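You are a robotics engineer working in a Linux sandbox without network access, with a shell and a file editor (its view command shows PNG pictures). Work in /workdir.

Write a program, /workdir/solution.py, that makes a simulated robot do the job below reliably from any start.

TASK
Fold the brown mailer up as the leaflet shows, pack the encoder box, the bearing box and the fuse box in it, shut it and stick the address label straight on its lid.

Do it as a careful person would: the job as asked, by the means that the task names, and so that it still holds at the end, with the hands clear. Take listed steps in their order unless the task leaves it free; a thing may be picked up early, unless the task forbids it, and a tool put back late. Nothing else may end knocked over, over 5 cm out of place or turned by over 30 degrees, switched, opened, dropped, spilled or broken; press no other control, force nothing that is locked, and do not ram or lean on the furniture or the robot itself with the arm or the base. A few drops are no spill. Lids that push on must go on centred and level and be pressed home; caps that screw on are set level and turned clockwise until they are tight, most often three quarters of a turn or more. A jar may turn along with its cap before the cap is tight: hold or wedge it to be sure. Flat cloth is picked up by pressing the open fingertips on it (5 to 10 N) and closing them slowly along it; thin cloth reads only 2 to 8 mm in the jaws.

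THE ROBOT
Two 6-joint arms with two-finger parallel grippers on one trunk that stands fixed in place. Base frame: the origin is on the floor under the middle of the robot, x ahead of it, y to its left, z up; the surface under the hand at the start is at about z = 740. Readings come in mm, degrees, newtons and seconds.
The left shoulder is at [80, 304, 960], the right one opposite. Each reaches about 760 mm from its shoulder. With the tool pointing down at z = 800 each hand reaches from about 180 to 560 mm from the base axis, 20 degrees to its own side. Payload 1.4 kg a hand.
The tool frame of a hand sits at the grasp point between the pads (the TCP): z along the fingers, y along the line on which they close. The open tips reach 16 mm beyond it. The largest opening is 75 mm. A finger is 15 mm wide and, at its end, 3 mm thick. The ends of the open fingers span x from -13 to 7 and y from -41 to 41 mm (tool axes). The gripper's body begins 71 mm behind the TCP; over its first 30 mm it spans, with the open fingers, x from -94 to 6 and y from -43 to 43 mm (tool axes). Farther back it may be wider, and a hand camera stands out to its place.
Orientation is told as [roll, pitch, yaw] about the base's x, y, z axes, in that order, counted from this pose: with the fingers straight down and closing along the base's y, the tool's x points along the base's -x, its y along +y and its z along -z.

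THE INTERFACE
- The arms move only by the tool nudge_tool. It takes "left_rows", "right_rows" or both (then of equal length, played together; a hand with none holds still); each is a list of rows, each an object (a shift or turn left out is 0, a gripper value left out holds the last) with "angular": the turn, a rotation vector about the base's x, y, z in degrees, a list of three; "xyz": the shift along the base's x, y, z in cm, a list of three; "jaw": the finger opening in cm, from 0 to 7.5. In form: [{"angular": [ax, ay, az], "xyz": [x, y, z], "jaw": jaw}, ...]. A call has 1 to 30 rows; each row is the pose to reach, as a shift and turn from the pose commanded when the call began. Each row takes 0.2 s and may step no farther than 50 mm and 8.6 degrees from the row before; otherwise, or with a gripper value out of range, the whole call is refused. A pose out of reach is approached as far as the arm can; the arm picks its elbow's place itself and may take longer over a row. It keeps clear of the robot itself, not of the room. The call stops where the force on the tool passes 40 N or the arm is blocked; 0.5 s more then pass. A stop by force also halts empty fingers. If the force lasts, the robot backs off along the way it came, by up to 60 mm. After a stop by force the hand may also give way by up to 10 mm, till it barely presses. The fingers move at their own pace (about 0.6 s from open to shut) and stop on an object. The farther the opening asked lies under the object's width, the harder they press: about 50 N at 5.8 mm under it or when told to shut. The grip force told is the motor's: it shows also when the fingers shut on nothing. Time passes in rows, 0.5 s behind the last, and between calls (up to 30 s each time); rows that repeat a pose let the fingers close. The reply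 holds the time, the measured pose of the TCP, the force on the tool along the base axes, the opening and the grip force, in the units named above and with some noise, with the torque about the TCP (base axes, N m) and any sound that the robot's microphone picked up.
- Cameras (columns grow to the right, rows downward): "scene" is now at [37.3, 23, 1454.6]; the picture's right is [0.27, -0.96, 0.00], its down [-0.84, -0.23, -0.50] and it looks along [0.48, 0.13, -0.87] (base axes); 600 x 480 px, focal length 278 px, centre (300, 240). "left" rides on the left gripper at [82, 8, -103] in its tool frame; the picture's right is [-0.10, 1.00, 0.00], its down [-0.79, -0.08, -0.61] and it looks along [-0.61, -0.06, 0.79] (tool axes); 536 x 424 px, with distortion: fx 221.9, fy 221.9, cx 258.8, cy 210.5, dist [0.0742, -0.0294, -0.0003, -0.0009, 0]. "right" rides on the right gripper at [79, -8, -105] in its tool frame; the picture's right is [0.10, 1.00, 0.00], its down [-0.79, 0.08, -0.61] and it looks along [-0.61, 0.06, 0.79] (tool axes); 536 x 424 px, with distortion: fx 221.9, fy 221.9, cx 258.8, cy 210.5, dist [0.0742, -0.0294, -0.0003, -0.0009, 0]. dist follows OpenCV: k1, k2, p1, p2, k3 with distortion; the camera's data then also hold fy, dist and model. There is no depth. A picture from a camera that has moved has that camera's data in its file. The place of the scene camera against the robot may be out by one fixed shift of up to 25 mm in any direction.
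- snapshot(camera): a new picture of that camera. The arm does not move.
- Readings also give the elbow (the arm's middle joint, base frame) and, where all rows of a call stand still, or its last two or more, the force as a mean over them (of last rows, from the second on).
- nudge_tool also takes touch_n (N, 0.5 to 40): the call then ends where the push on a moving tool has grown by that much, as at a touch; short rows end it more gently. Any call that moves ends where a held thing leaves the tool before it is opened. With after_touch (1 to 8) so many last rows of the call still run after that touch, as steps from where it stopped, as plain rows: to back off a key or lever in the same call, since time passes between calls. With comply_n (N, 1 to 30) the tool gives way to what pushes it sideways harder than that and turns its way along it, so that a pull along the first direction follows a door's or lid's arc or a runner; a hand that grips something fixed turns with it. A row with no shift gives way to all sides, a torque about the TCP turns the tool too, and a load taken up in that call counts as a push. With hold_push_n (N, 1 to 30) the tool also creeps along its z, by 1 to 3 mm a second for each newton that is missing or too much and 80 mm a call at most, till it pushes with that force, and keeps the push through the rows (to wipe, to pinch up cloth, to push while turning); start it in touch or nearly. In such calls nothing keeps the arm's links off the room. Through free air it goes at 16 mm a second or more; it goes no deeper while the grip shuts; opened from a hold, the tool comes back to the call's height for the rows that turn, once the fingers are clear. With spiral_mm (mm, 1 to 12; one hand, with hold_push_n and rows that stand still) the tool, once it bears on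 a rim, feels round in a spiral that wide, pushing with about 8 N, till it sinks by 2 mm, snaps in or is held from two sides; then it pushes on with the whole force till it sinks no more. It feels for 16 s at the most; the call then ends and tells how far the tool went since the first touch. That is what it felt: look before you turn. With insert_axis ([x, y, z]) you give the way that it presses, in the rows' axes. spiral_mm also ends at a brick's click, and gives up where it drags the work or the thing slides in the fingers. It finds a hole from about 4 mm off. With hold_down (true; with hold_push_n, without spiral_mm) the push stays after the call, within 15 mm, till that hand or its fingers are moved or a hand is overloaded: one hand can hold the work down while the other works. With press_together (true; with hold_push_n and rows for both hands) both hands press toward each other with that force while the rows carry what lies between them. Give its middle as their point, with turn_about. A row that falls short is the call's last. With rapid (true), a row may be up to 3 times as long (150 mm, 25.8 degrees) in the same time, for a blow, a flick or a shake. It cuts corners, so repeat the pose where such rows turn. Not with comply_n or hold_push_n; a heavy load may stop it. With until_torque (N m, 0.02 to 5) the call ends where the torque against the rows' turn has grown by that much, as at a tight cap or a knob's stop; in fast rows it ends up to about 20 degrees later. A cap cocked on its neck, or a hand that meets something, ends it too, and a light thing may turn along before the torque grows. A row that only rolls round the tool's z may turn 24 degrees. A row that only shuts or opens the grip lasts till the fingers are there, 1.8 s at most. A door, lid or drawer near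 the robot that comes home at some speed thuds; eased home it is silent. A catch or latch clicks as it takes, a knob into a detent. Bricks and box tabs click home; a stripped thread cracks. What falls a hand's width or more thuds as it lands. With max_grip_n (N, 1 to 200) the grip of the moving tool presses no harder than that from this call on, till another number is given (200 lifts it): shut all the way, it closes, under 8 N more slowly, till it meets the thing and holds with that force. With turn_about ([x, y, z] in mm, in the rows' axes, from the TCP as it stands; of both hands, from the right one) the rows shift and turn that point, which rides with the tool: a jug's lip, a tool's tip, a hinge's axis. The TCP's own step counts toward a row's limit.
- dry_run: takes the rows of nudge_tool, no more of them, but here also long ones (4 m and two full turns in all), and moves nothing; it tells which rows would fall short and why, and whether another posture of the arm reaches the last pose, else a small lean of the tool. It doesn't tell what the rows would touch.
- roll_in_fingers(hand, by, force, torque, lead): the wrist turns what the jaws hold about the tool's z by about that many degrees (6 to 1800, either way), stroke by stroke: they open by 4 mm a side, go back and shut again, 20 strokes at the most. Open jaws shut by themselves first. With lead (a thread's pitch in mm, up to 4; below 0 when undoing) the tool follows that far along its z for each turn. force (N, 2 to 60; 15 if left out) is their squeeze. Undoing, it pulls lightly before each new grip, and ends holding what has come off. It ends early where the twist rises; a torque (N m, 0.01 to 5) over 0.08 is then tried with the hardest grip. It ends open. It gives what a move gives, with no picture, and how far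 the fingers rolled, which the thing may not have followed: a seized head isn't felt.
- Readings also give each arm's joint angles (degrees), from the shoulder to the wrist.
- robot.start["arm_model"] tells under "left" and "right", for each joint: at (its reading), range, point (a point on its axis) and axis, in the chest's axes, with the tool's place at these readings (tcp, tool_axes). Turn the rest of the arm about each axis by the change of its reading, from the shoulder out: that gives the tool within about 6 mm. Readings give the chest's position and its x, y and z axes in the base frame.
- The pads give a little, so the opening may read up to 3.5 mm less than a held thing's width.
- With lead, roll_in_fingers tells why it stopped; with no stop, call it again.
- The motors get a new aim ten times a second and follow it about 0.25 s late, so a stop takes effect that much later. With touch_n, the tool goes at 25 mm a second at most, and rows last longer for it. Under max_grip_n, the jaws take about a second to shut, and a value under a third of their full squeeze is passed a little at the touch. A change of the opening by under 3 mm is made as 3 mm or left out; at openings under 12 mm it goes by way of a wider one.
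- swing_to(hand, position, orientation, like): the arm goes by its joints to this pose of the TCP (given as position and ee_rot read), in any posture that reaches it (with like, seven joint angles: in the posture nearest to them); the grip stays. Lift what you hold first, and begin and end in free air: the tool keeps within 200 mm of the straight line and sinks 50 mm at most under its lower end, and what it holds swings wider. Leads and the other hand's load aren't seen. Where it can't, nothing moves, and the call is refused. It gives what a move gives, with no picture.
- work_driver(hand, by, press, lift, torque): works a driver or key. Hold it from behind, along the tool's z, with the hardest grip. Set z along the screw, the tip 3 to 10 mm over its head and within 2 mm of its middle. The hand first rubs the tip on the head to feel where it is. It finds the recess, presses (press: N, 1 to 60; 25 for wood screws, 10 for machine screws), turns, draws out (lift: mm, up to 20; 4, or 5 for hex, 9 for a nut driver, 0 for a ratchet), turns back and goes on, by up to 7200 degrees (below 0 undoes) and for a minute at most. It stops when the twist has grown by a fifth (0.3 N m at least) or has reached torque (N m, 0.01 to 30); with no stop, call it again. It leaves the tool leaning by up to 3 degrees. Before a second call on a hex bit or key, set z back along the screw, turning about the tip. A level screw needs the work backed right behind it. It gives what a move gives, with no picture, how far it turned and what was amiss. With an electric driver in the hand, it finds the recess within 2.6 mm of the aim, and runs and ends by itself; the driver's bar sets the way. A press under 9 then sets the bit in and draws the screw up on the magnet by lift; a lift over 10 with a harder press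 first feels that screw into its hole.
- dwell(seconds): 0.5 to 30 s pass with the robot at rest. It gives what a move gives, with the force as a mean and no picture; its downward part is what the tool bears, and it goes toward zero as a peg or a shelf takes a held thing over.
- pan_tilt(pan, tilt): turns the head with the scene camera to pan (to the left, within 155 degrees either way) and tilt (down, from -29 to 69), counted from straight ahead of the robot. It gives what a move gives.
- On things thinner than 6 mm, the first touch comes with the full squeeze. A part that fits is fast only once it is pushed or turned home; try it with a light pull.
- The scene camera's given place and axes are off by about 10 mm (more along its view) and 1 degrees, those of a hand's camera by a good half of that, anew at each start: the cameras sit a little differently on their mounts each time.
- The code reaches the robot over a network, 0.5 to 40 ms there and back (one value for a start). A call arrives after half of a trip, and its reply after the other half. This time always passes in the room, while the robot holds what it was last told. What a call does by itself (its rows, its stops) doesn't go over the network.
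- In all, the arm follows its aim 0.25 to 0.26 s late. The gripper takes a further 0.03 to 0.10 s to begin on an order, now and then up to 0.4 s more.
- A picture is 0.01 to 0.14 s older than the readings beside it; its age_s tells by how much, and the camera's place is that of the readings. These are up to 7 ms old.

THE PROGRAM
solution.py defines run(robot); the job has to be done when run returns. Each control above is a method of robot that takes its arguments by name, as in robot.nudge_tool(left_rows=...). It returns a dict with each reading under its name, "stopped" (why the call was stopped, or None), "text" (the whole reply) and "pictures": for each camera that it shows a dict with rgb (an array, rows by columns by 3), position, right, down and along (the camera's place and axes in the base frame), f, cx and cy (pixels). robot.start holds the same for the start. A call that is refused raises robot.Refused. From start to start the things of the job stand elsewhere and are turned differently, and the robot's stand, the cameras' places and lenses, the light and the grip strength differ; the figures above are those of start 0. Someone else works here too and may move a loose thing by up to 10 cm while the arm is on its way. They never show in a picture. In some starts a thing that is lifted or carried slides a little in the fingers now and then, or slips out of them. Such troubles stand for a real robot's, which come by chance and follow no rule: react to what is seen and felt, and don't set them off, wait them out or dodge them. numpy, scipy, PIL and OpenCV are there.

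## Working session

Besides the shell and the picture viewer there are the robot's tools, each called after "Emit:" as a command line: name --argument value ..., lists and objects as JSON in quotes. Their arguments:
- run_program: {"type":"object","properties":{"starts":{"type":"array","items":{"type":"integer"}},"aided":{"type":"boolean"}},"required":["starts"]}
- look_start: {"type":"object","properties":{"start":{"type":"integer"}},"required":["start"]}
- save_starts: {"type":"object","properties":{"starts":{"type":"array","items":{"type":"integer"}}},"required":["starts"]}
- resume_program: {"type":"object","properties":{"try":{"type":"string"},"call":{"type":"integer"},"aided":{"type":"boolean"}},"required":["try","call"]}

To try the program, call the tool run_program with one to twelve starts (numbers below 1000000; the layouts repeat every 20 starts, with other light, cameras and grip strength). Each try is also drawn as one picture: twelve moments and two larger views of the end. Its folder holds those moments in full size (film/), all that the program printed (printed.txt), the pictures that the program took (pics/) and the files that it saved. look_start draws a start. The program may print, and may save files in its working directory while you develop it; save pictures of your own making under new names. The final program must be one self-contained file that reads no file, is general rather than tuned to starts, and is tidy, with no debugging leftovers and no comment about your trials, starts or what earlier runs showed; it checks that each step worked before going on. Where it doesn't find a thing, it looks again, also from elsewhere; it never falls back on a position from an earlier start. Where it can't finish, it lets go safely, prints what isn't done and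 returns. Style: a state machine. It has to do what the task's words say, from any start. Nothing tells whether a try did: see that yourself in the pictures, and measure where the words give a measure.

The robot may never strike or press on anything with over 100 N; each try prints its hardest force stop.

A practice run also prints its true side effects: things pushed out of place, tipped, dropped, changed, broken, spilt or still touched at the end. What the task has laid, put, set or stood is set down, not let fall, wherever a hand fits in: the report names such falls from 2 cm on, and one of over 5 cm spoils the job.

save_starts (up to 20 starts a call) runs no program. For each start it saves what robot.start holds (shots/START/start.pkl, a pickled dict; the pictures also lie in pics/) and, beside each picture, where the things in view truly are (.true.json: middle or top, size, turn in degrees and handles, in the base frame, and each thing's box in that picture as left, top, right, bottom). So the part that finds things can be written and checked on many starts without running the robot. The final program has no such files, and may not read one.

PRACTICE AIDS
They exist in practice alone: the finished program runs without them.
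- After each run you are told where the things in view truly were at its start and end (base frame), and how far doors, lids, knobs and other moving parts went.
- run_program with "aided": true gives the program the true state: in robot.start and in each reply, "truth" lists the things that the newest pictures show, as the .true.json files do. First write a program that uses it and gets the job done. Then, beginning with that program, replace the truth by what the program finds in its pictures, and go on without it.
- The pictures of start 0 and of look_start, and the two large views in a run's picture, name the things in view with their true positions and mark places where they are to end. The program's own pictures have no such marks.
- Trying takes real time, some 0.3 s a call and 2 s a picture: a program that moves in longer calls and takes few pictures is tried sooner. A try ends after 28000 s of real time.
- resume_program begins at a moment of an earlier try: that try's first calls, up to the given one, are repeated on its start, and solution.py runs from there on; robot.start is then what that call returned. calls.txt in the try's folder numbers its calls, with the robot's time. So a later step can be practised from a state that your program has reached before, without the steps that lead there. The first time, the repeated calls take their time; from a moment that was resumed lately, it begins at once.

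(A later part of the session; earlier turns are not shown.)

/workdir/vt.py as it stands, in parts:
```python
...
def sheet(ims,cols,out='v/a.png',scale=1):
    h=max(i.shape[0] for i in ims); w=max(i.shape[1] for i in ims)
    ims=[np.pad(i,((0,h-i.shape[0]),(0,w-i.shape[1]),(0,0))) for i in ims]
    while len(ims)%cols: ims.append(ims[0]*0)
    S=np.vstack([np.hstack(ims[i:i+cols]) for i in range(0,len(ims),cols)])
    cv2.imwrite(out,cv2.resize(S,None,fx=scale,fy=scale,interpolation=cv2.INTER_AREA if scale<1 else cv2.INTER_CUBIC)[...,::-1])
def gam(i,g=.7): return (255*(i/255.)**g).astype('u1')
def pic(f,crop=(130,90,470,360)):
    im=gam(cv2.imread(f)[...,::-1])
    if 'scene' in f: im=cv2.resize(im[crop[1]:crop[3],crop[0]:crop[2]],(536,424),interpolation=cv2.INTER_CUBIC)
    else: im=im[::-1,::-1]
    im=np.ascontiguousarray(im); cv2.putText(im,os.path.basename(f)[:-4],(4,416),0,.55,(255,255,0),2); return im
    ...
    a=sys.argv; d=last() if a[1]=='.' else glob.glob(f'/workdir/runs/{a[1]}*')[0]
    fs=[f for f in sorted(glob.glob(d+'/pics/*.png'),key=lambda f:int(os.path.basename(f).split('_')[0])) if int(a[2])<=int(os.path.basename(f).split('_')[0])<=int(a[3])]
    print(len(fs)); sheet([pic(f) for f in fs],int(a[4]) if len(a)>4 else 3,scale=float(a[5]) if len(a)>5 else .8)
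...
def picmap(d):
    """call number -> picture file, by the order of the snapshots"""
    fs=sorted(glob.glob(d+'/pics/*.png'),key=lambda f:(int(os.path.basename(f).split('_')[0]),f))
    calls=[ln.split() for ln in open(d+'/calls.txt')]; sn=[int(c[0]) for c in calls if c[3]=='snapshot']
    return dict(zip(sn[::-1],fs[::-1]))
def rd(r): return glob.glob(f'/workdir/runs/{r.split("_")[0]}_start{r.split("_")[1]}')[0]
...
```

View /workdir/runs/171_start100/film.png

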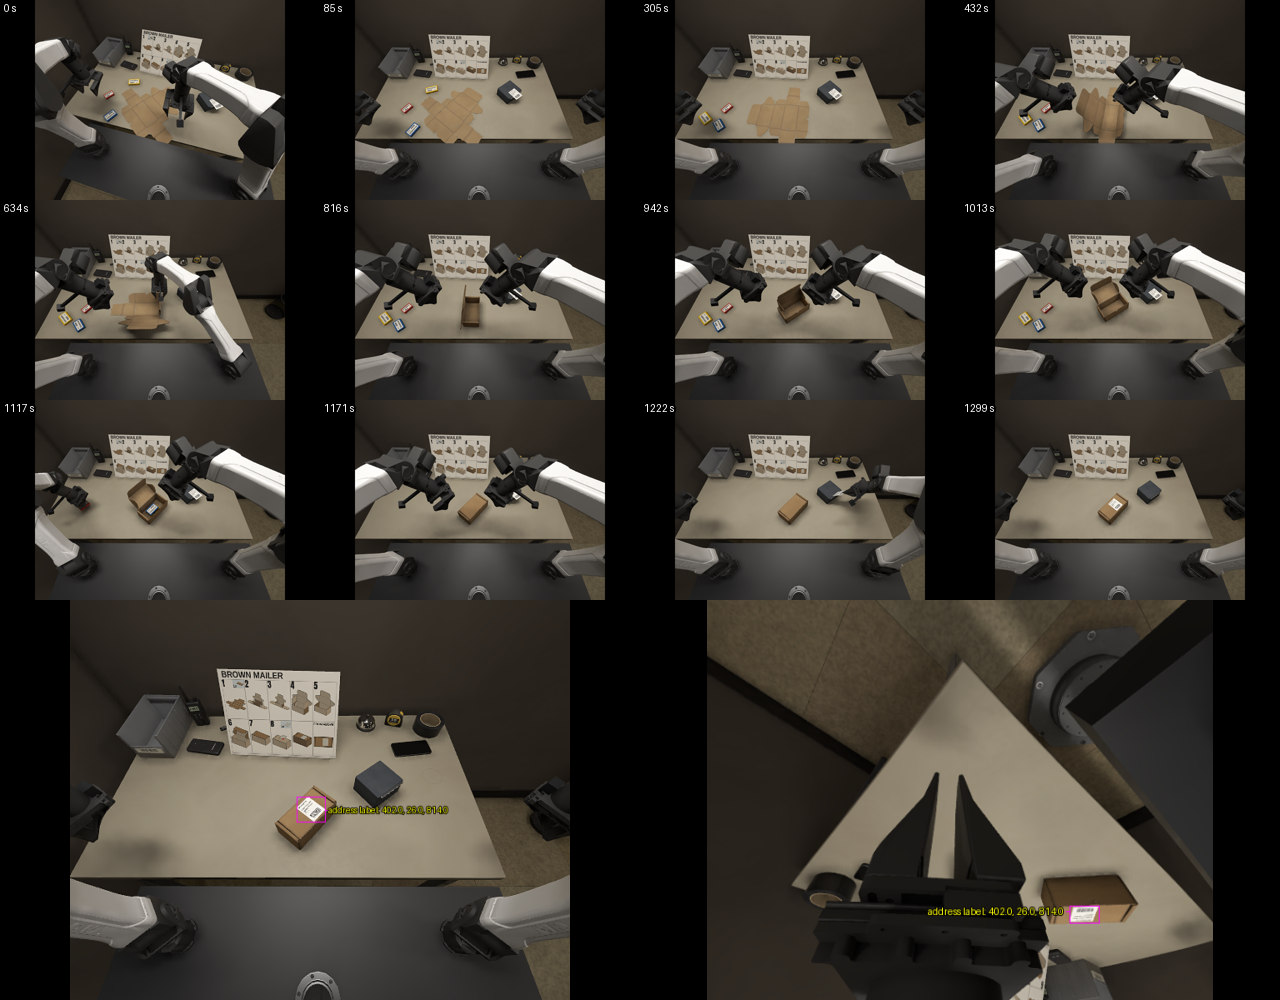

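```bash
cd /workdir; cat > ends.py <<'EOF'
import sys,glob,os
from vt import *
def mid(im):
    f=im.astype(float)+1; w=np.log(f[...,0]/f[...,2]); w[:200]=0; w[290:]=0; w[:,:200]=0; w[:,400:]=0
    w=cv2.blur(w*(f.sum(2)>120),(25,25)); y,x=np.unravel_index(w.argmax(),w.shape); return x,y
rows=[]
for d in sorted(glob.glob(f'/workdir/runs/{sys.argv[1]}_start*')):
    fs=sorted(glob.glob(d+'/pics/*.png'),key=lambda f:int(os.path.basename(f).split('_')[0]))
    last=cv2.imread(sorted(glob.glob(d+'/film/*.png'))[-1])[...,::-1]
    x,y=mid(last)
    z=cv2.resize(gam(last[y-50:y+42,x-50:x+50]),None,fx=3,fy=3,interpolation=cv2.INTER_CUBIC)
    whole=cv2.resize(gam(last[130:300,60:540]),None,fx=.8,fy=.8,interpolation=cv2.INTER_AREA)
    im=np.zeros((276,690,3),'u1'); im[:,:300]=z; im[70:70+136,304:304+384]=whole
    cv2.putText(im,d.split('_')[-1],(310,30),0,.7,(255,255,0),2); rows.append(im)
sheet(rows,2)
EOF
python3 ends.py 171
```

```text
(no output)
```

View /workdir/v/a.png

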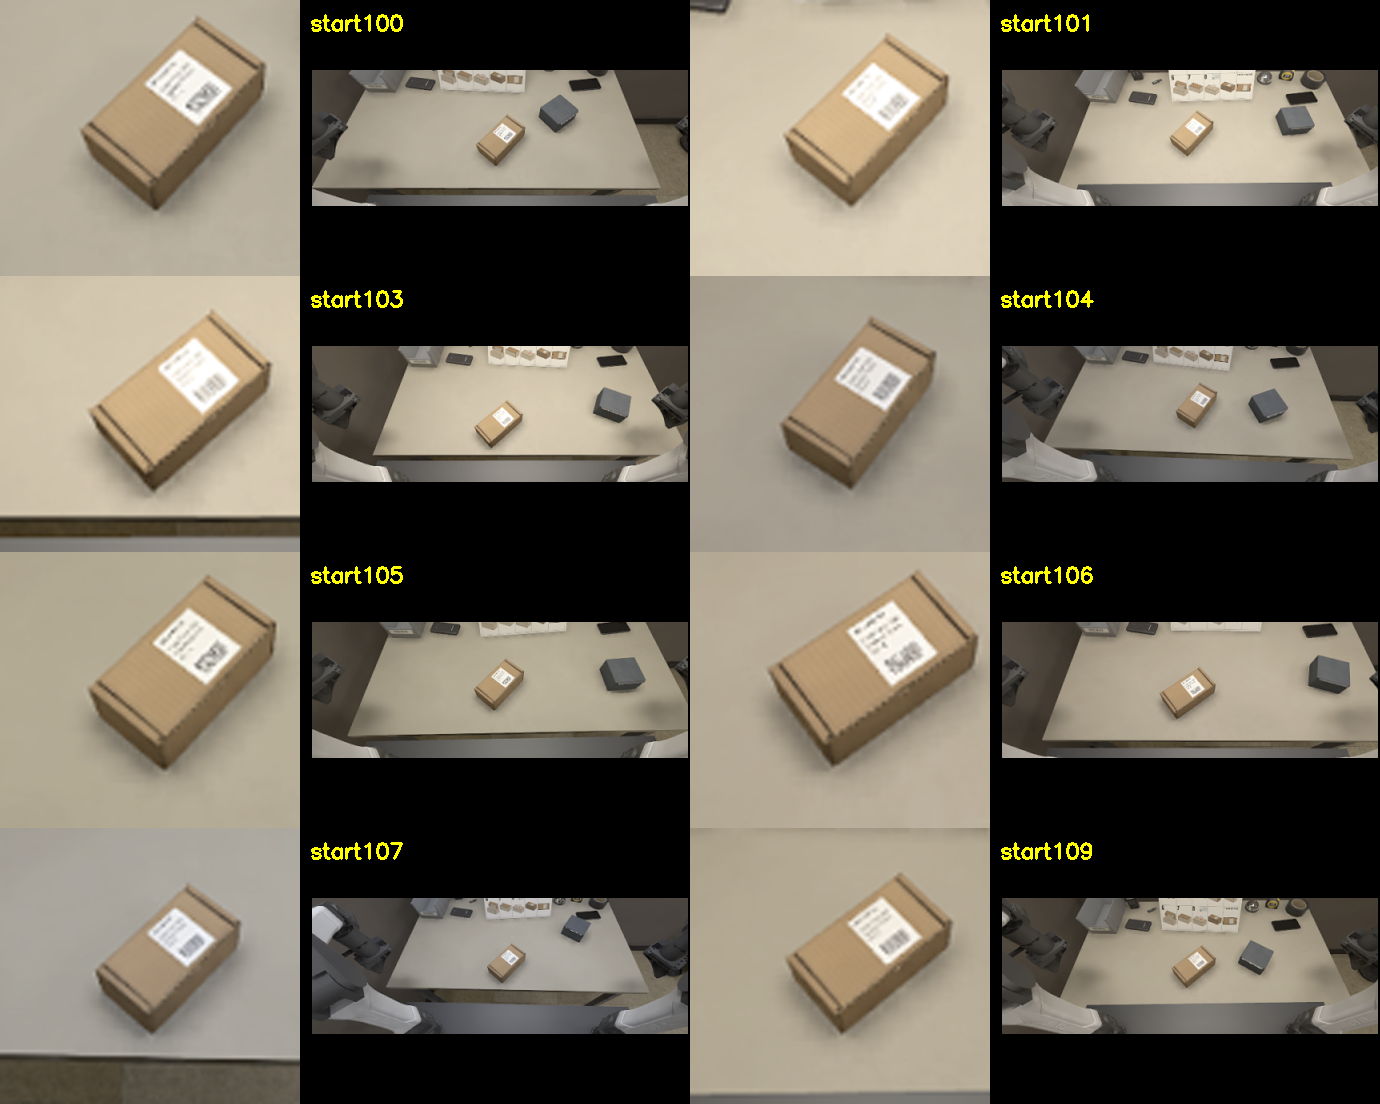

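```bash
cd /workdir; head -3 runs/171_start104/calls.txt; python3 - <<'EOF'
from vt import *
d=rd('171_104'); pm=picmap(d)
calls=[ln.split() for ln in open(d+'/calls.txt')]
for c in sorted(pm):
    if c>620: print(c,calls[c-1][1] if calls[c-1][0]==str(c) else calls[c][1],os.path.basename(pm[c])[:-4],end=' | ')
EOF
ls runs/171_start104/film
```

```text
1 2.0 s nudge_tool
2 3.0 s pan_tilt
3 3.1 s snapshot
00_0s.png
01_134s.png
02_430s.png
03_646s.png
04_883s.png
05_994s.png
06_1091s.png
07_1161s.png
08_1232s.png
09_1270s.png
10_1300s.png
11_1402s.pngTraceback (most recent call last):
  File "<stdin>", line 2, in <module>
  File "/workdir/vt.py", line 33, in rd
    def rd(r): return glob.glob(f'/workdir/runs/{r.split("_")[0]}_start{r.split("_")[1]}')[0]
                      ^^^^
NameError: name 'glob' is not defined. Did you forget to import 'glob'?
```

View /workdir/runs/171_start104/film.png

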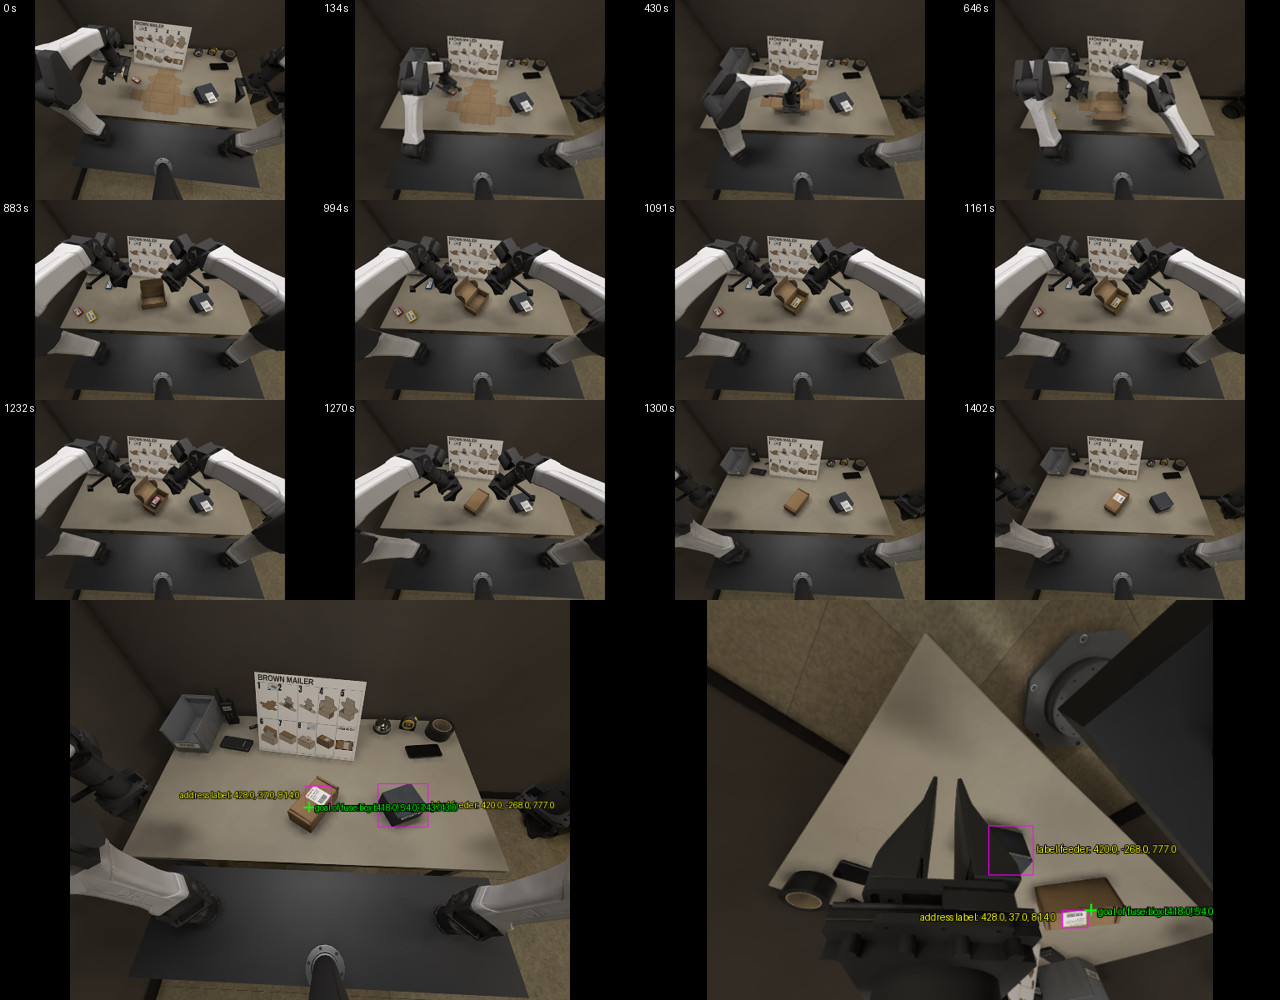

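```bash
cd /workdir; sed -i '1a import glob,os' vt.py; python3 - <<'EOF'
from vt import *
d=rd('171_104'); pm=picmap(d)
calls={int(ln.split()[0]):ln.split() for ln in open(d+'/calls.txt')}
for c in sorted(pm):
    if 1080<float(calls[c][1])<1215: print(c,calls[c][1],os.path.basename(pm[c])[:-4],end=' | ')
EOF
sed -n '480,560p' src/f_work.py
```

```text
641 1081.5 681_left | 643 1084.5 683_scene | 646 1091.4 686_scene | 647 1091.4 687_left | 648 1091.5 688_right | 653 1099.1 693_left | 655 1100.9 695_left | 658 1107.4 698_scene | 663 1114.4 703_left | 665 1116.1 705_left | 667 1119.2 707_scene | 670 1126.3 710_scene | 671 1126.4 711_left | 672 1126.4 712_right | 677 1134.1 717_left | 679 1135.7 719_left | 682 1142.1 722_scene | 687 1148.7 727_left | 689 1150.5 729_left | 691 1153.6 731_scene | 694 1160.7 734_scene | 695 1160.7 735_left | 696 1160.7 736_right | 698 1165.1 738_left | 700 1167.1 740_left | 705 1172.4 745_left | 707 1174.3 747_left | 713 1181.5 753_scene | 714 1181.6 754_right | 722 1199.6 762_scene | 723 1199.6 763_left | 724 1199.7 764_right | 726 1205.7 766_left | 728 1207.9 768_left | 734 1214.9 774_scene |     rig.go(bench.arm, bench.arm.goal.shifted(-50 * start.R[:, 2]))
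    let_go(rig, rig.left)


# ------------------------------------------------- the boxes and the label

STACK = np.array([0.0, 3, 0])                   # where the boxes go in the mailer
LID_TOP, LABEL_AT = WALL - 1, (20.0, -2.0)


def box_grip(lean, height):
    """The tool's pose, in a box's frame, across its width with the hand's top leaning toward the camera's side."""
    R = tool_axes([sind(lean), 0, -cosd(lean)], -X)
    return Pose(Z * height - R @ TIP, R)


def take_box(rig, box, pose):
    arm, width = rig.left, box.size[1]
    rig.go(arm, pose.shifted(24 * Z), settle=1, mm=10, jaw=75)
    rig.go(arm, pose, settle=1, mm=4)
    rig.play({arm: [Step(pose, width + 6)] * 2})
    rig.play({arm: [Step(pose, 0)]}, 3, max_grip_n=15)
    rig.expect(arm, width - 6, width + 3)
    arm.load = pose.inv()(box.pose(np.mgrid[-1:1:5j, -1:1:3j, 0:2:2j].reshape(3, -1).T * box.size / 2))
    rig.go(arm, pose.shifted(40 * Z), mm=15)


def pull_box(rig, box):
    """Slides a box that no grip reaches a little way toward the middle of the left hand's range."""
    arm, way = rig.left, unit([440 - box.place[0], 280 - box.place[1], 0])
    heading = np.degrees(np.arctan2(*(box.pose.p - arm.link.root)[1::-1]))
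    poses = [Pose(box.pose([along, 0, box.size[2]]), facing(heading + aside, tilt)) * Pose(-TIP)
             for along in (-15, 0, 15) for aside in (-40, 0, 40) for tilt in (-25, 0, 25, 40)]
    pose = max(poses, key=arm.spare)
    press(rig, arm, pose(TIP), pose.R, 5)
    rig.play({arm: line(arm.goal, arm.goal.shifted(55 * way), mm=10, push=3 * way - 5 * Z)}, 1)
    let_go(rig, arm)


def topple_box(rig, box):
    """Lays a box that stands on its side flat again by a push high on the face that bears its sticker."""
    arm = rig.left
    heading = np.degrees(np.arctan2(*(box.pose.p - arm.link.root)[1::-1]))
    at = lambda off, R: Pose(box.pose([0, off, 0.8 * box.size[2]]), R) * Pose(-TIP)
    R = max((facing(heading + aside, tilt) for aside in (-40, 0, 40) for tilt in (0, 12, -12, 25)),
            key=lambda R: min(arm.spare(at(40, R)), arm.spare(at(-20, R)), 6))
    rig.reach(arm, at(40, R).shifted(35 * Z), 0)
    rig.play({arm: line(arm.goal, at(40, R), mm=12) + line(at(40, R), at(-20, R), mm=5)}, 1)
    let_go(rig, arm, 50)


def leave_box(rig, pose, width, room, height):
    """Lowers the box that the left hand holds to a pose, opens by so much room and rises."""
    arm = rig.left
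    rig.expect(arm, width - 6, width + 3)
    rig.play({arm: line(arm.goal, pose.shifted(Z * 20), mm=15) + line(pose.shifted(Z * 20), pose, mm=5)}, 2)
    rig.expect_at(arm, pose, 16)
    arm.load = np.zeros((0, 3))
    rig.play({arm: [Step(pose, min(width + room, 75))] * 2 + line(pose, pose.shifted(Z * height), mm=12)}, max_grip_n=200)


def pack(rig, mailer, grip, width, level):
    """Takes the held box over the left wall and sets it on the stack; at the floor the walls keep the hand a little short."""
    pose = mailer.pose * Pose(STACK + Z * (level - 1 if level else 8)) * grip
    above = mailer.pose * Pose(STACK + Z * 100) * grip
    beside = above.shifted(mailer.pose.R @ [-190, -20, 5])
    rig.reach(rig.left, beside.shifted(-65 * Z))
    rig.play({rig.left: line(rig.left.goal, beside, mm=30) + line(beside, above, mm=30)}, 1)
    leave_box(rig, pose, width, 5, above.p[2] - pose.p[2])
    rig.go(rig.left, beside)


def label_grip(tilt, camera_side):
    """The tool's pose, in the label's frame, with the fingers on either face of its free end."""
    R = tool_axes([0, sind(tilt), -cosd(tilt)], camera_side * X)
    return Pose([0, -21, 1] - R @ TIP, R)


def feel_level(rig, arm, point, R):
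    """The height at which the closed fingers meet a level face near a point, and so stop following their command."""
    pose = Pose(point - R @ TIP, R)
```

```bash
cd /workdir; python3 - <<'EOF'
from vt import *
d=rd('171_104')
ims=[pic(d+f'/pics/{n}.png',crop=(60,90,400,360)) for n in ('681_left','683_scene','693_left','695_left','698_scene','703_left','705_left','738_left','740_left')]
sheet(ims,3,scale=.8)
EOF
```

```text
(no output)
```

View /workdir/v/a.png

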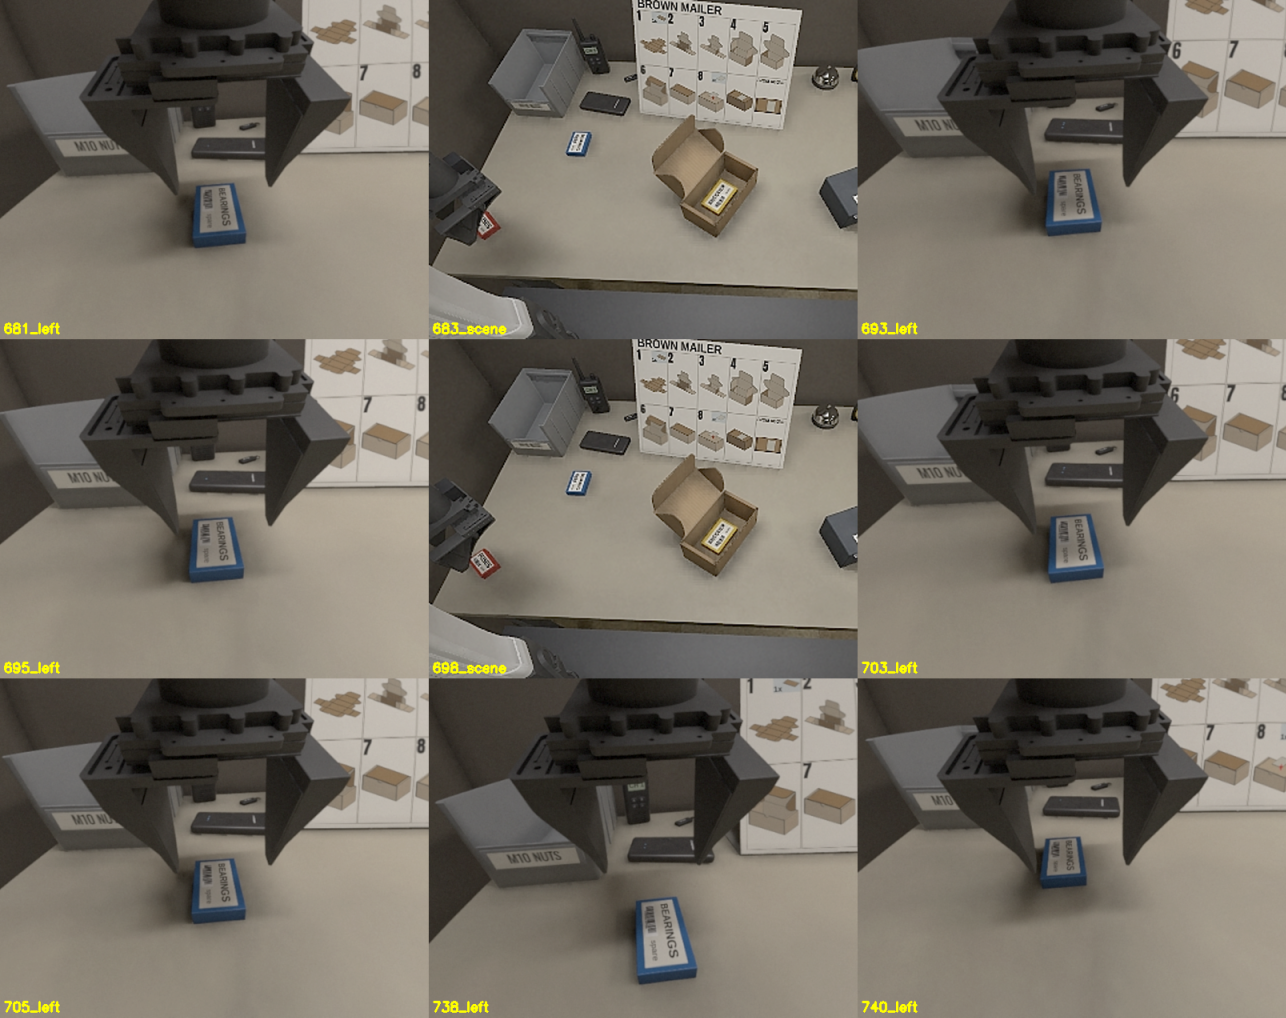

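```bash
cd /workdir; sed -n '1,108p' src/g_scene.py; sed -n '132,215p' src/g_scene.py
```

```text
# ------------------------------------------------- the table and what is on it

CELL = 5.0
CELLS = np.stack(np.meshgrid(np.arange(0, 1100, CELL), np.arange(-1000, 1000, CELL), [0.0], indexing="ij"), -1)[:, :, 0]
GOODS = {"encoder box": (85, 52, 16), "bearing box": (75, 48, 16), "fuse box": (65, 42, 16)}
LABEL, FEEDER, FEEDER_BEHIND = (55, 72, 0), (120, 118, 75), 47.0
LABEL_LEVEL = TABLE + FEEDER[2]


def top_view(view, image, z):
    return sample(image.astype(np.float32), view.project(CELLS + Z * z), 0)


def cell_of(points):
    return tuple(np.clip(((points[..., i] - CELLS[0, 0, i]) / CELL + 0.5).astype(int), 0, CELLS.shape[i] - 1) for i in (0, 1))


def best_place(layers, step):
    """The place (x, y, yaw) at which the least of the layers' means is highest; a layer is a top view and points on it."""
    best = -np.inf, None
    for yaw in range(-180, 180, step):
        means = []
        for raster, points in layers:
            cells = np.round(points @ turn(Z * yaw)[:2, :2].T / CELL).astype(int)
            half = np.abs(cells).max()
            kernel = np.zeros((2 * half + 1,) * 2, np.float32)
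            kernel[tuple((cells + half).T)] = 1
            means.append(cv2.filter2D(raster, -1, kernel / kernel.sum(), borderType=cv2.BORDER_CONSTANT))
        score = np.min(means, 0)
        if score.max() > best[0]:
            best = score.max(), np.r_[CELLS.reshape(-1, 3)[score.argmax(), :2], yaw]
    return best


def patch(width, depth, centre=(0, 0)):
    return np.mgrid[-width / 2:width / 2:4, -depth / 2:depth / 2:4].reshape(2, -1).T + centre


class Block:
    """An upright cuboid; its pose is at the middle of its underside."""

    def __init__(self, size, place, level=TABLE):
        self.size, self.place, self.level = np.array(size, float), np.array(place, float), level
        self.pose = flat_pose(place[0], place[1], level, place[2])
        self.top, self.flat = level + size[2], size[2] < size[1]
        self.corners = self.pose((np.array(list(np.ndindex(2, 2, 2))) - [0.5, 0.5, 0]) * size)

    def gap(self, points):
        """How far points lie from it, seen from above."""
        beyond = np.abs((points - self.pose.p) @ self.pose.R[:, :2]) - self.size[:2] / 2
        return np.linalg.norm(np.maximum(beyond, 0), axis=-1) + np.minimum(beyond.max(-1), 0)

    def outline(self, view):
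        return cv2.convexHull(view.project(self.corners).astype(np.float32))[:, 0]

    def edge(self, view, contrast):
        """By how much the contrast drops along its outline, and the share of the outline that is in view."""
        corners = self.outline(view)
        sides = np.roll(corners, -1, 0) - corners
        points = (corners + sides * np.linspace(0.08, 0.92, 14)[:, None, None]).reshape(-1, 2)
        outward, lengths = np.tile(unit(sides[:, ::-1] * [1, -1] + 1e-9), (14, 1)), np.tile(np.linalg.norm(sides, axis=1), 14)
        weights = lengths * (sample(view.open, points, 0) == 1)
        drop = sample(contrast, points - 1.5 * outward, 0) - sample(contrast, points + 1.5 * outward, 0)
        return drop @ weights / (weights.sum() + 0.1 * lengths.sum()), weights.sum() / lengths.sum()

    def fitted(self, view, contrast, reach, ranging=True):
        """Moved to where its outline suits the picture best; from close by, its size tells its distance too."""
        best, sight = self, self.pose.p - view.pose.p
        ways = np.vstack([np.eye(4)[:3], np.insert(unit(sight), 2, 0) * 2])[:3 + (ranging and np.linalg.norm(sight) < 280)]
        for step in reach * 0.5 ** np.arange(6):
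            blurred = cv2.GaussianBlur(contrast, (0, 0), 0.3 + step * view.f[0] / np.linalg.norm(sight) / 2)
            for _ in range(4):
                tries = [best] + [Block(self.size, best.place + step * way[:3], best.level + step * way[3])
                                  for way in np.r_[ways, -ways]]
                best = max(tries, key=lambda block: block.edge(view, blurred)[0] - (abs(block.level - self.level) > 12))
                if best is tries[0]:
                    break
        return best


def colourfulness(view, name):
    """How strongly each pixel shows a box's colour: yellow, blue or red. Table and card show none of them."""
    r, g, b = np.moveaxis(view.soft * (view.shade / view.light / (0.4 + 0.6 * view.shade))[..., None], -1, 0)
    yellow, red = (g - b) - 1.3 * np.abs(r - g), (r - g) - 0.8 * np.abs(g - b)
    excess = {"encoder box": 1.3 * yellow, "bearing box": 0.75 * (b - r) - 0.12 * (r + b) / 2, "fuse box": red}[name]
    return np.clip(excess * 5 - 0.15, 0, 1)


def sticker_seen(view, contrast, points):
    """How clearly some points on a box show its white sticker, from 0 to 1."""
    return min(np.percentile(sample(view.shade * (1 - contrast), view.project(points), 0), 75) / 0.6, 1)


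def blocks_seen(view, contrast, size, level, near):
    """Blocks of a size, fitted to the blobs of a contrast picture that could be one."""
    guesses = [near.place] if near else []
    pixels = np.argwhere(contrast > 0.3)
    blobs = cv2.connectedComponents(cv2.dilate((contrast > 0.3).astype(np.uint8), np.ones((3, 3))))[1][tuple(pixels.T)]
    ground = view.on_level(pixels[:, ::-1], level + 0.6 * size[2])[:, :2].astype(np.float32) if len(pixels) else None
    for blob in np.nonzero(np.bincount(blobs) > 25)[0]:
        own = blobs == blob
        around = (np.linalg.norm(ground - ground[own].mean(0), axis=1) < size[0]) & (np.bincount(blobs)[blobs] > 12)
        for middle, extent, yaw in {cv2.minAreaRect(ground[chosen]) for chosen in (own, own | around)}:
            if 35 < max(extent) < 1.3 * size[0] + size[2] and (not near or np.linalg.norm(middle - near.place[:2]) < 160):
                guesses += [(*middle, yaw), (*middle, yaw + 90)]
    return [Block(size, guess, level).fitted(view, contrast, 4 + size[2] / 8) for guess in guesses]


def find_label(view):
    """The label on its feeder, or None."""
    white = np.clip(3 * view.shade - 1.3, 0, 1) * (view.tint < -0.1) * view.open
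    dark = (view.tint < -0.45) * (view.shade < 0.65) * view.open
    around = patch(FEEDER[0] - 14, FEEDER[1] - 14, (0, FEEDER_BEHIND))
    around = around[(np.abs(around) > np.array(LABEL[:2]) / 2 + 5).any(1)]
    score, place = best_place([(top_view(view, white, LABEL_LEVEL), patch(LABEL[0] - 4, LABEL[1] - 4)),
                               (top_view(view, dark, LABEL_LEVEL), around)], 6)
    return Block(LABEL, place, LABEL_LEVEL).fitted(view, np.clip(view.shade, 0.3, 0.9), 4, False) if score > 0.55 else None


def find_label_near(view, frame):
    """The pose of the label within the plane of a frame at which it is expected, or None."""
    view = view.at(frame.inv() * view.pose)
    white = np.clip(0.45 - view.tint, 0, 0.8) * np.clip(2.5 * view.shade - 0.5, 0, 1)
    white = cv2.morphologyEx(white, cv2.MORPH_CLOSE, np.ones((5, 5)))
    inner = patch(LABEL[0] - 6, LABEL[1] - 6) @ np.eye(3)[:2]
    filled = lambda label: sample(white, view.project(label.pose(inner)), 0).mean()
    tries = [Block(LABEL, place, 0) for place in np.mgrid[-24:25:4, -24:25:4, -24:25:8].reshape(3, -1).T]
    label = max(tries, key=lambda label: filled(label) + label.edge(view, white)[0]).fitted(view, white, 4, False)
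    return frame * label.pose if filled(label) > 0.45 and label.edge(view, white)[0] > 0.2 else None


def feeder_under(label):
    return Block(FEEDER, (*label.pose([0, FEEDER_BEHIND, 0])[:2], label.place[2]))


def find_blank(view):
    """The flat blank, or None."""
    card = np.clip(1.5 - 2 * np.abs(view.tint - 1), 0, 1) * (view.shade > 0.5) * view.open
    points = np.argwhere(PANEL_MAP[::8, ::8] >= 0)[:, ::-1] * 4.0 - 300
    score, place = best_place([(top_view(view, card, TABLE + CARD), points)], 6)
    return Mailer(place) if score > 0.5 else None


def signed_distance(mask):
    """For each cell, how far it lies outside the masked ones."""
    far = lambda cells: cv2.distanceTransform(cells.astype(np.uint8), cv2.DIST_L2, 5)
    return (np.where(mask, 0.5 - far(mask), far(~mask) - 0.5) * CELL).clip(-999, 999)


class Table:
    """The table's top and what stands on it, from a view of it all."""

    TALLEST = 300.0

    def __init__(self, view, blank, label, boxes):
        known = cv2.resize(blank.silhouette(view).astype(np.uint8), view.light.shape[::-1])
        for block in [label, feeder_under(label), *boxes.values()]:
            cv2.fillConvexPoly(known, np.round(block.outline(view)).astype(np.int32), 1)
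        known = np.maximum(cv2.dilate(known, np.ones((13, 13))), view.open < 1)
        tint = cv2.GaussianBlur(view.tint, (0, 0), 1)
        bare = top_view(view, (np.abs(tint) < 0.21) & (view.shade > 0.3) & (view.open == 1), TABLE) > 0.5
        labels = cv2.connectedComponents(cv2.morphologyEx(bare.astype(np.uint8), cv2.MORPH_OPEN, np.ones((4, 4))))[1]
        sizes = np.bincount(labels.ravel()) * (np.arange(labels.max() + 1) > 0)
        corners = cv2.boxPoints(cv2.minAreaRect(np.argwhere(sizes[labels] > 0.12 * sizes.max())[:, ::-1].astype(np.float32)))
        top = cv2.fillConvexPoly(np.zeros(bare.shape, np.uint8), np.round(corners).astype(np.int32), 1)
        self.inside = -signed_distance(top > 0)
        strange = (self.inside > 25) & ~bare & (top_view(view, known, TABLE) < 0.5)
        self.clutter = signed_distance(cv2.morphologyEx(strange.astype(np.uint8), cv2.MORPH_OPEN, np.ones((4, 4))) > 0)
        self.update(label, boxes)

    def update(self, label, boxes):
        """Notes where the label and the loose boxes are."""
        self.label, self.boxes = label, boxes
        self.layers = [(self.clutter, TABLE + self.TALLEST)]
        for blocks in ([label, feeder_under(label)], list(boxes.values())):
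            if blocks:
                gaps = [block.gap(CELLS) for block in blocks]
                self.layers.append((np.min(gaps, 0), max(block.top for block in blocks)))

    def support(self, points):
        """How far points lie inside the table's edge."""
        return self.inside[cell_of(points)]

    def was_free(self, point):
        return min(self.inside[cell_of(point)], self.clutter[cell_of(point)]) > 10

    def clearance(self, points):
        """How far points keep off all that stands on the table, the mailer aside."""
        cells = cell_of(points)
        return np.min([np.maximum(gaps[cells], points[..., 2] - top) for gaps, top in self.layers], 0)
```

```bash
cd /workdir; cat src/c_camera.py; sed -n 1,60p src/dev.py
```

```text
# ------------------------------------------------------------------- cameras

CARD_WARMTH = 0.28      # by how much log(red / blue) of the card exceeds the table's


class View:
    """A picture with its lens and the pose of its camera. Colours are told against the table's, once that is given."""

    def __init__(self, picture, white=np.ones(3)):
        self.rgb = np.asarray(picture["rgb"])
        u, _, v = np.linalg.svd(np.column_stack([picture["right"], picture["down"], picture["along"]]))
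        self.pose = Pose(picture["position"], u @ v)
        self.f = np.array([picture["f"], picture.get("fy", picture["f"])], float)
        self.c = np.array([picture["cx"], picture["cy"]], float)
        self.dist = np.array(picture.get("dist", np.zeros(5)), float)
        self.open = np.ones(self.rgb.shape[:2], np.float32)
        self.afield = np.zeros_like(self.open)                      # where the background is not the table
        self.doubt = np.array([1.2] * 3 + [0.2] * 3)                # of the camera's pose: mm and degrees
        self.balance(white)

    def balance(self, white):
        self.soft = (cv2.GaussianBlur(self.rgb.astype(np.float32), (0, 0), 0.8) + 1) / white.astype(np.float32)
        self.light = self.soft.mean(-1)
        self.tint = np.log(self.soft[..., 0] / self.soft[..., 2]) / CARD_WARMTH       # 0 on the table, 1 on the card
        self.brown = self.soft[..., 0] - self.soft[..., 2]
        self.shade = self.light / np.percentile(self.light[::4, ::4], 85)

    def table_colour(self, centre, reach):
        """The colour of the table, from a patch around a point that shows both it and the card."""
        patch = centre + np.mgrid[-1:1:60j, -1:1:60j, 0:1].reshape(3, -1).T * [*reach, 0]
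        pixels = self.project(patch)
        pixels = pixels[self.sees(patch, pixels) & (sample(self.open, pixels, 0) == 1)]
        colours = sample(cv2.GaussianBlur(self.rgb.astype(np.float32), (0, 0), 1.2) + 1, pixels)
        colours = colours[colours.sum(1) > 0.6 * np.percentile(colours.sum(1), 80)]
        warmth, levels = np.log(colours[:, 0] / colours[:, 2]), np.arange(-0.3, 0.8, 0.01)
        share = lambda level, width: (np.abs(warmth - level[:, None]) < width).mean(1)
        level = levels[(share(levels, 0.025) * share(levels + CARD_WARMTH, 0.06)).argmax()]
        colour = np.median(colours[np.abs(warmth - level) < 0.05], 0)
        return colour / colour.mean()

    def hide(self, cloud, margin):
        """Marks the part of the picture that a convex thing covers."""
        ahead = (cloud - self.pose.p) @ self.pose.R[:, 2] > 5
        if ahead.sum() >= 3:
            hull = cv2.convexHull(np.clip(self.project(cloud[ahead]), -3000, 3000).astype(np.int32))
            cv2.fillConvexPoly(self.open, hull, 0)
            cv2.polylines(self.open, [hull], True, 0, 2 * margin)

    def note_table(self, table):
        """Hides the robot's shelf and marks what lies beyond the table's edge; the floor has nearly the card's colour."""
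        height, width = self.light.shape
        rays = self.rays(np.dstack(np.meshgrid(np.arange(2, width, 4), np.arange(2, height, 4))))
        ground = self.pose.p + rays * (TABLE - self.pose.p[2]) / np.minimum(rays[..., 2:], -1e-3)
        self.afield = cv2.resize((table.support(ground) < 5).astype(np.float32), (width, height))
        at_shelf = self.pose.p + (ground - self.pose.p) * max(self.pose.p[2] - SHELF[2], 0) / (self.pose.p[2] - TABLE)
        clear = np.minimum(ground[..., 0], at_shelf[..., 0]) > SHELF[0] + 10
        self.open = self.open * cv2.resize(clear.astype(np.float32), (width, height), interpolation=cv2.INTER_NEAREST)

    def card(self):
        """At half size: 1 where the picture shows card, -1 where it shows something else, 0 where it cannot tell."""
        vote = np.clip(3 * self.tint - 1.5 + self.afield * (3 * self.tint - 3.5), -1, 1)
        vote *= np.clip(self.shade * 6 - 0.8 - 2.2 * self.afield * (vote > 0), 0, 1) * self.open * (self.tint < 3.2)
        return vote[::2, ::2]

    def at(self, pose):
        other = copy.copy(self)
        other.pose = pose
        return other

    def project(self, points):
        local = (np.asarray(points, float) - self.pose.p) @ self.pose.R
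        depth = np.maximum(local[..., 2], 1.0)
        x, y = local[..., 0] / depth, local[..., 1] / depth
        r2 = np.minimum(x * x + y * y, 2.6)
        k1, k2, p1, p2, k3 = self.dist
        gain = 1 + r2 * (k1 + r2 * (k2 + r2 * k3))
        return np.stack([x * gain + 2 * p1 * x * y + p2 * (r2 + 2 * x * x),
                         y * gain + p1 * (r2 + 2 * y * y) + 2 * p2 * x * y], -1) * self.f + self.c

    def rays(self, pixels):
        pixels = np.asarray(pixels, float)
        lens = np.array([[self.f[0], 0, self.c[0]], [0, self.f[1], self.c[1]], [0, 0, 1]])
        flat = cv2.undistortPointsIter(pixels.reshape(-1, 1, 2), lens, self.dist, None, None, (3, 30, 1e-6))
        flat = flat.reshape(pixels.shape)
        return np.concatenate([flat, np.ones_like(flat[..., :1])], -1) @ self.pose.R.T

    def on_level(self, pixels, z):
        rays = self.rays(pixels)
        return self.pose.p + rays * (z - self.pose.p[2]) / rays[..., 2:]

    def inside(self, pixels, border=3):
        height, width = self.light.shape
        return ((pixels >= border) & (pixels < [width - border, height - border])).all(-1)

    def sees(self, points, pixels):
        local = (points - self.pose.p) @ self.pose.R
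        return self.inside(pixels) & (local[..., 2] > 0.55 * np.linalg.norm(local, axis=-1))


def sample(image, pixels, outside=np.nan):
    pixels = np.asarray(pixels, np.float32)
    if not pixels.size:
        return np.zeros(pixels.shape[:-1] + image.shape[2:])
    grid = pixels if pixels.ndim == 3 else pixels[None]
    values = cv2.remap(image, grid[..., 0], grid[..., 1], cv2.INTER_LINEAR, borderValue=(outside,) * 4)
    return values if pixels.ndim == 3 else values[0]

import pickle, os, glob, gzip, inspect, time, traceback, sys
np.set_printoptions(precision=1, suppress=True, linewidth=220)
def truth(o): return {t['name'].replace('brown mailer ',''):t for t in o.get('truth',[])}
SHORT={'front wall':'F','back wall':'B','lid':'Lid','tuck flap':'T'}
for s_ in SIDES:
    for a_,b_ in (('outer wall','o'),('wall top','t'),('inner wall','i'),('front ear','fe'),('back ear','be'),('lid wing','w')): SHORT[f'{s_} {a_}']=s_[0].upper()+b_
TRUE={('wall',-1):'front wall',('wall',1):'back wall','lid':'lid','tuck':'tuck flap'}
for s_,n_ in((-1,'left'),(1,'right')): TRUE.update({('outer',s_):n_+' outer wall',('top',s_):n_+' wall top',('inner',s_):n_+' inner wall',('ear',s_,-1):n_+' front ear',('ear',s_,1):n_+' back ear',('wing',s_):n_+' lid wing'})
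LOG=[None]; DEV=dict(stop=None,touch=False,abort=False,hook=None)
def log(*a):
    if LOG[0]: print(*a,file=LOG[0],flush=True)
def say(*a): print(*a); log(*a)
class Counting:
    def __init__(s,robot,n=0): s._r=robot; s.n=n; s.start=robot.start; s.Refused=robot.Refused; s.last=robot.start; s.T=truth(robot.start); s.clock=robot.start['clock']
    def __getattr__(s,name):
        f=getattr(s._r,name)
        def call(**k):
            s.n+=1
            try: o=f(**k)
            except s.Refused as e: log('   REFUSED',s.n,str(e)[:200]); raise
            s.last=o; s.T.update(truth(o)); s.clock=o.get('clock',s.clock)
            for ln in o['text'].split('\n'):
                if any(w in ln.lower() for w in('sound','click','thud','heard')): log('   SOUND',s.n,ln[:100])
                if 'short' in ln: log('   SHORT',s.n,ln[:160])
            if o.get('stopped'): log('   STOP',s.n,o['stopped'][:160])
            return o
        return call
def true_mailer(rig):
    t=rig.robot.T
    if 'brown mailer' not in t: return None
    m=t['brown mailer']; A=np.zeros(len(PANELS))
    for n,k in TRUE.items():
        if k in t: A[INDEX[n]]=t[k]['now']
    M=Mailer([*m['centre'][:2],m['yaw']],A); M.tilt=m['tilt']; return M
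def shape(m,old=None): return f'M{np.round(m.place)} '+(f't{m.tilt:.0f} ' if getattr(m,'tilt',0)>.9 else '')+' '.join(f'{SHORT[k]}={m[n]:.0f}' for n,k in TRUE.items() if abs(m[n]-(old[n] if old else 0))>.9)
class Pk(pickle.Pickler):
    def persistent_id(s,o):
        if isinstance(o,Counting): return 'ROBOT'
        return o.__name__ if isinstance(o,type) and globals().get(o.__name__) is o and o.__module__==Pose.__module__ else None
    def reducer_override(s,o):
        if isinstance(o,View):
            d={k:v for k,v in vars(o).items() if not(isinstance(v,np.ndarray) and v.size>999)}; d['mask']=np.packbits(o.open>0,axis=1) if hasattr(o,'open') else None
            return object.__new__,(View,),d
        if isinstance(o,np.ndarray) and o.shape==CELLS.shape[:2]: return np.asarray,(np.round(o).astype('i2').tolist(),'f4')
        return NotImplemented
class Unp(pickle.Unpickler):
    def persistent_load(s,n): return None if n=='ROBOT' else globals()[n]
def dump(o,f):
    with gzip.open(f,'wb',1) as h: Pk(h).dump(o)
def undump(f):
    try: return Unp(gzip.open(f,'rb')).load()
    except gzip.BadGzipFile: return Unp(open(f,'rb')).load()
def checkpoint(job,name):
    tr=job.troubles; job.troubles=None; _ck(job,name); job.troubles=tr
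def _ck(job,name):
    rig=job.rig; r=rig.robot; rig.reply={k:v for k,v in rig.reply.items() if k!='pictures'}; p=rig.reply
    dump((job,r.T),f'ck_{r.n}_{name}.pkl'); print(r.n,name,r.clock,*p['left_position'],*p['right_position'],file=open('cks.txt','a'))
def restore(robot):
    st=robot.start; best=None
```

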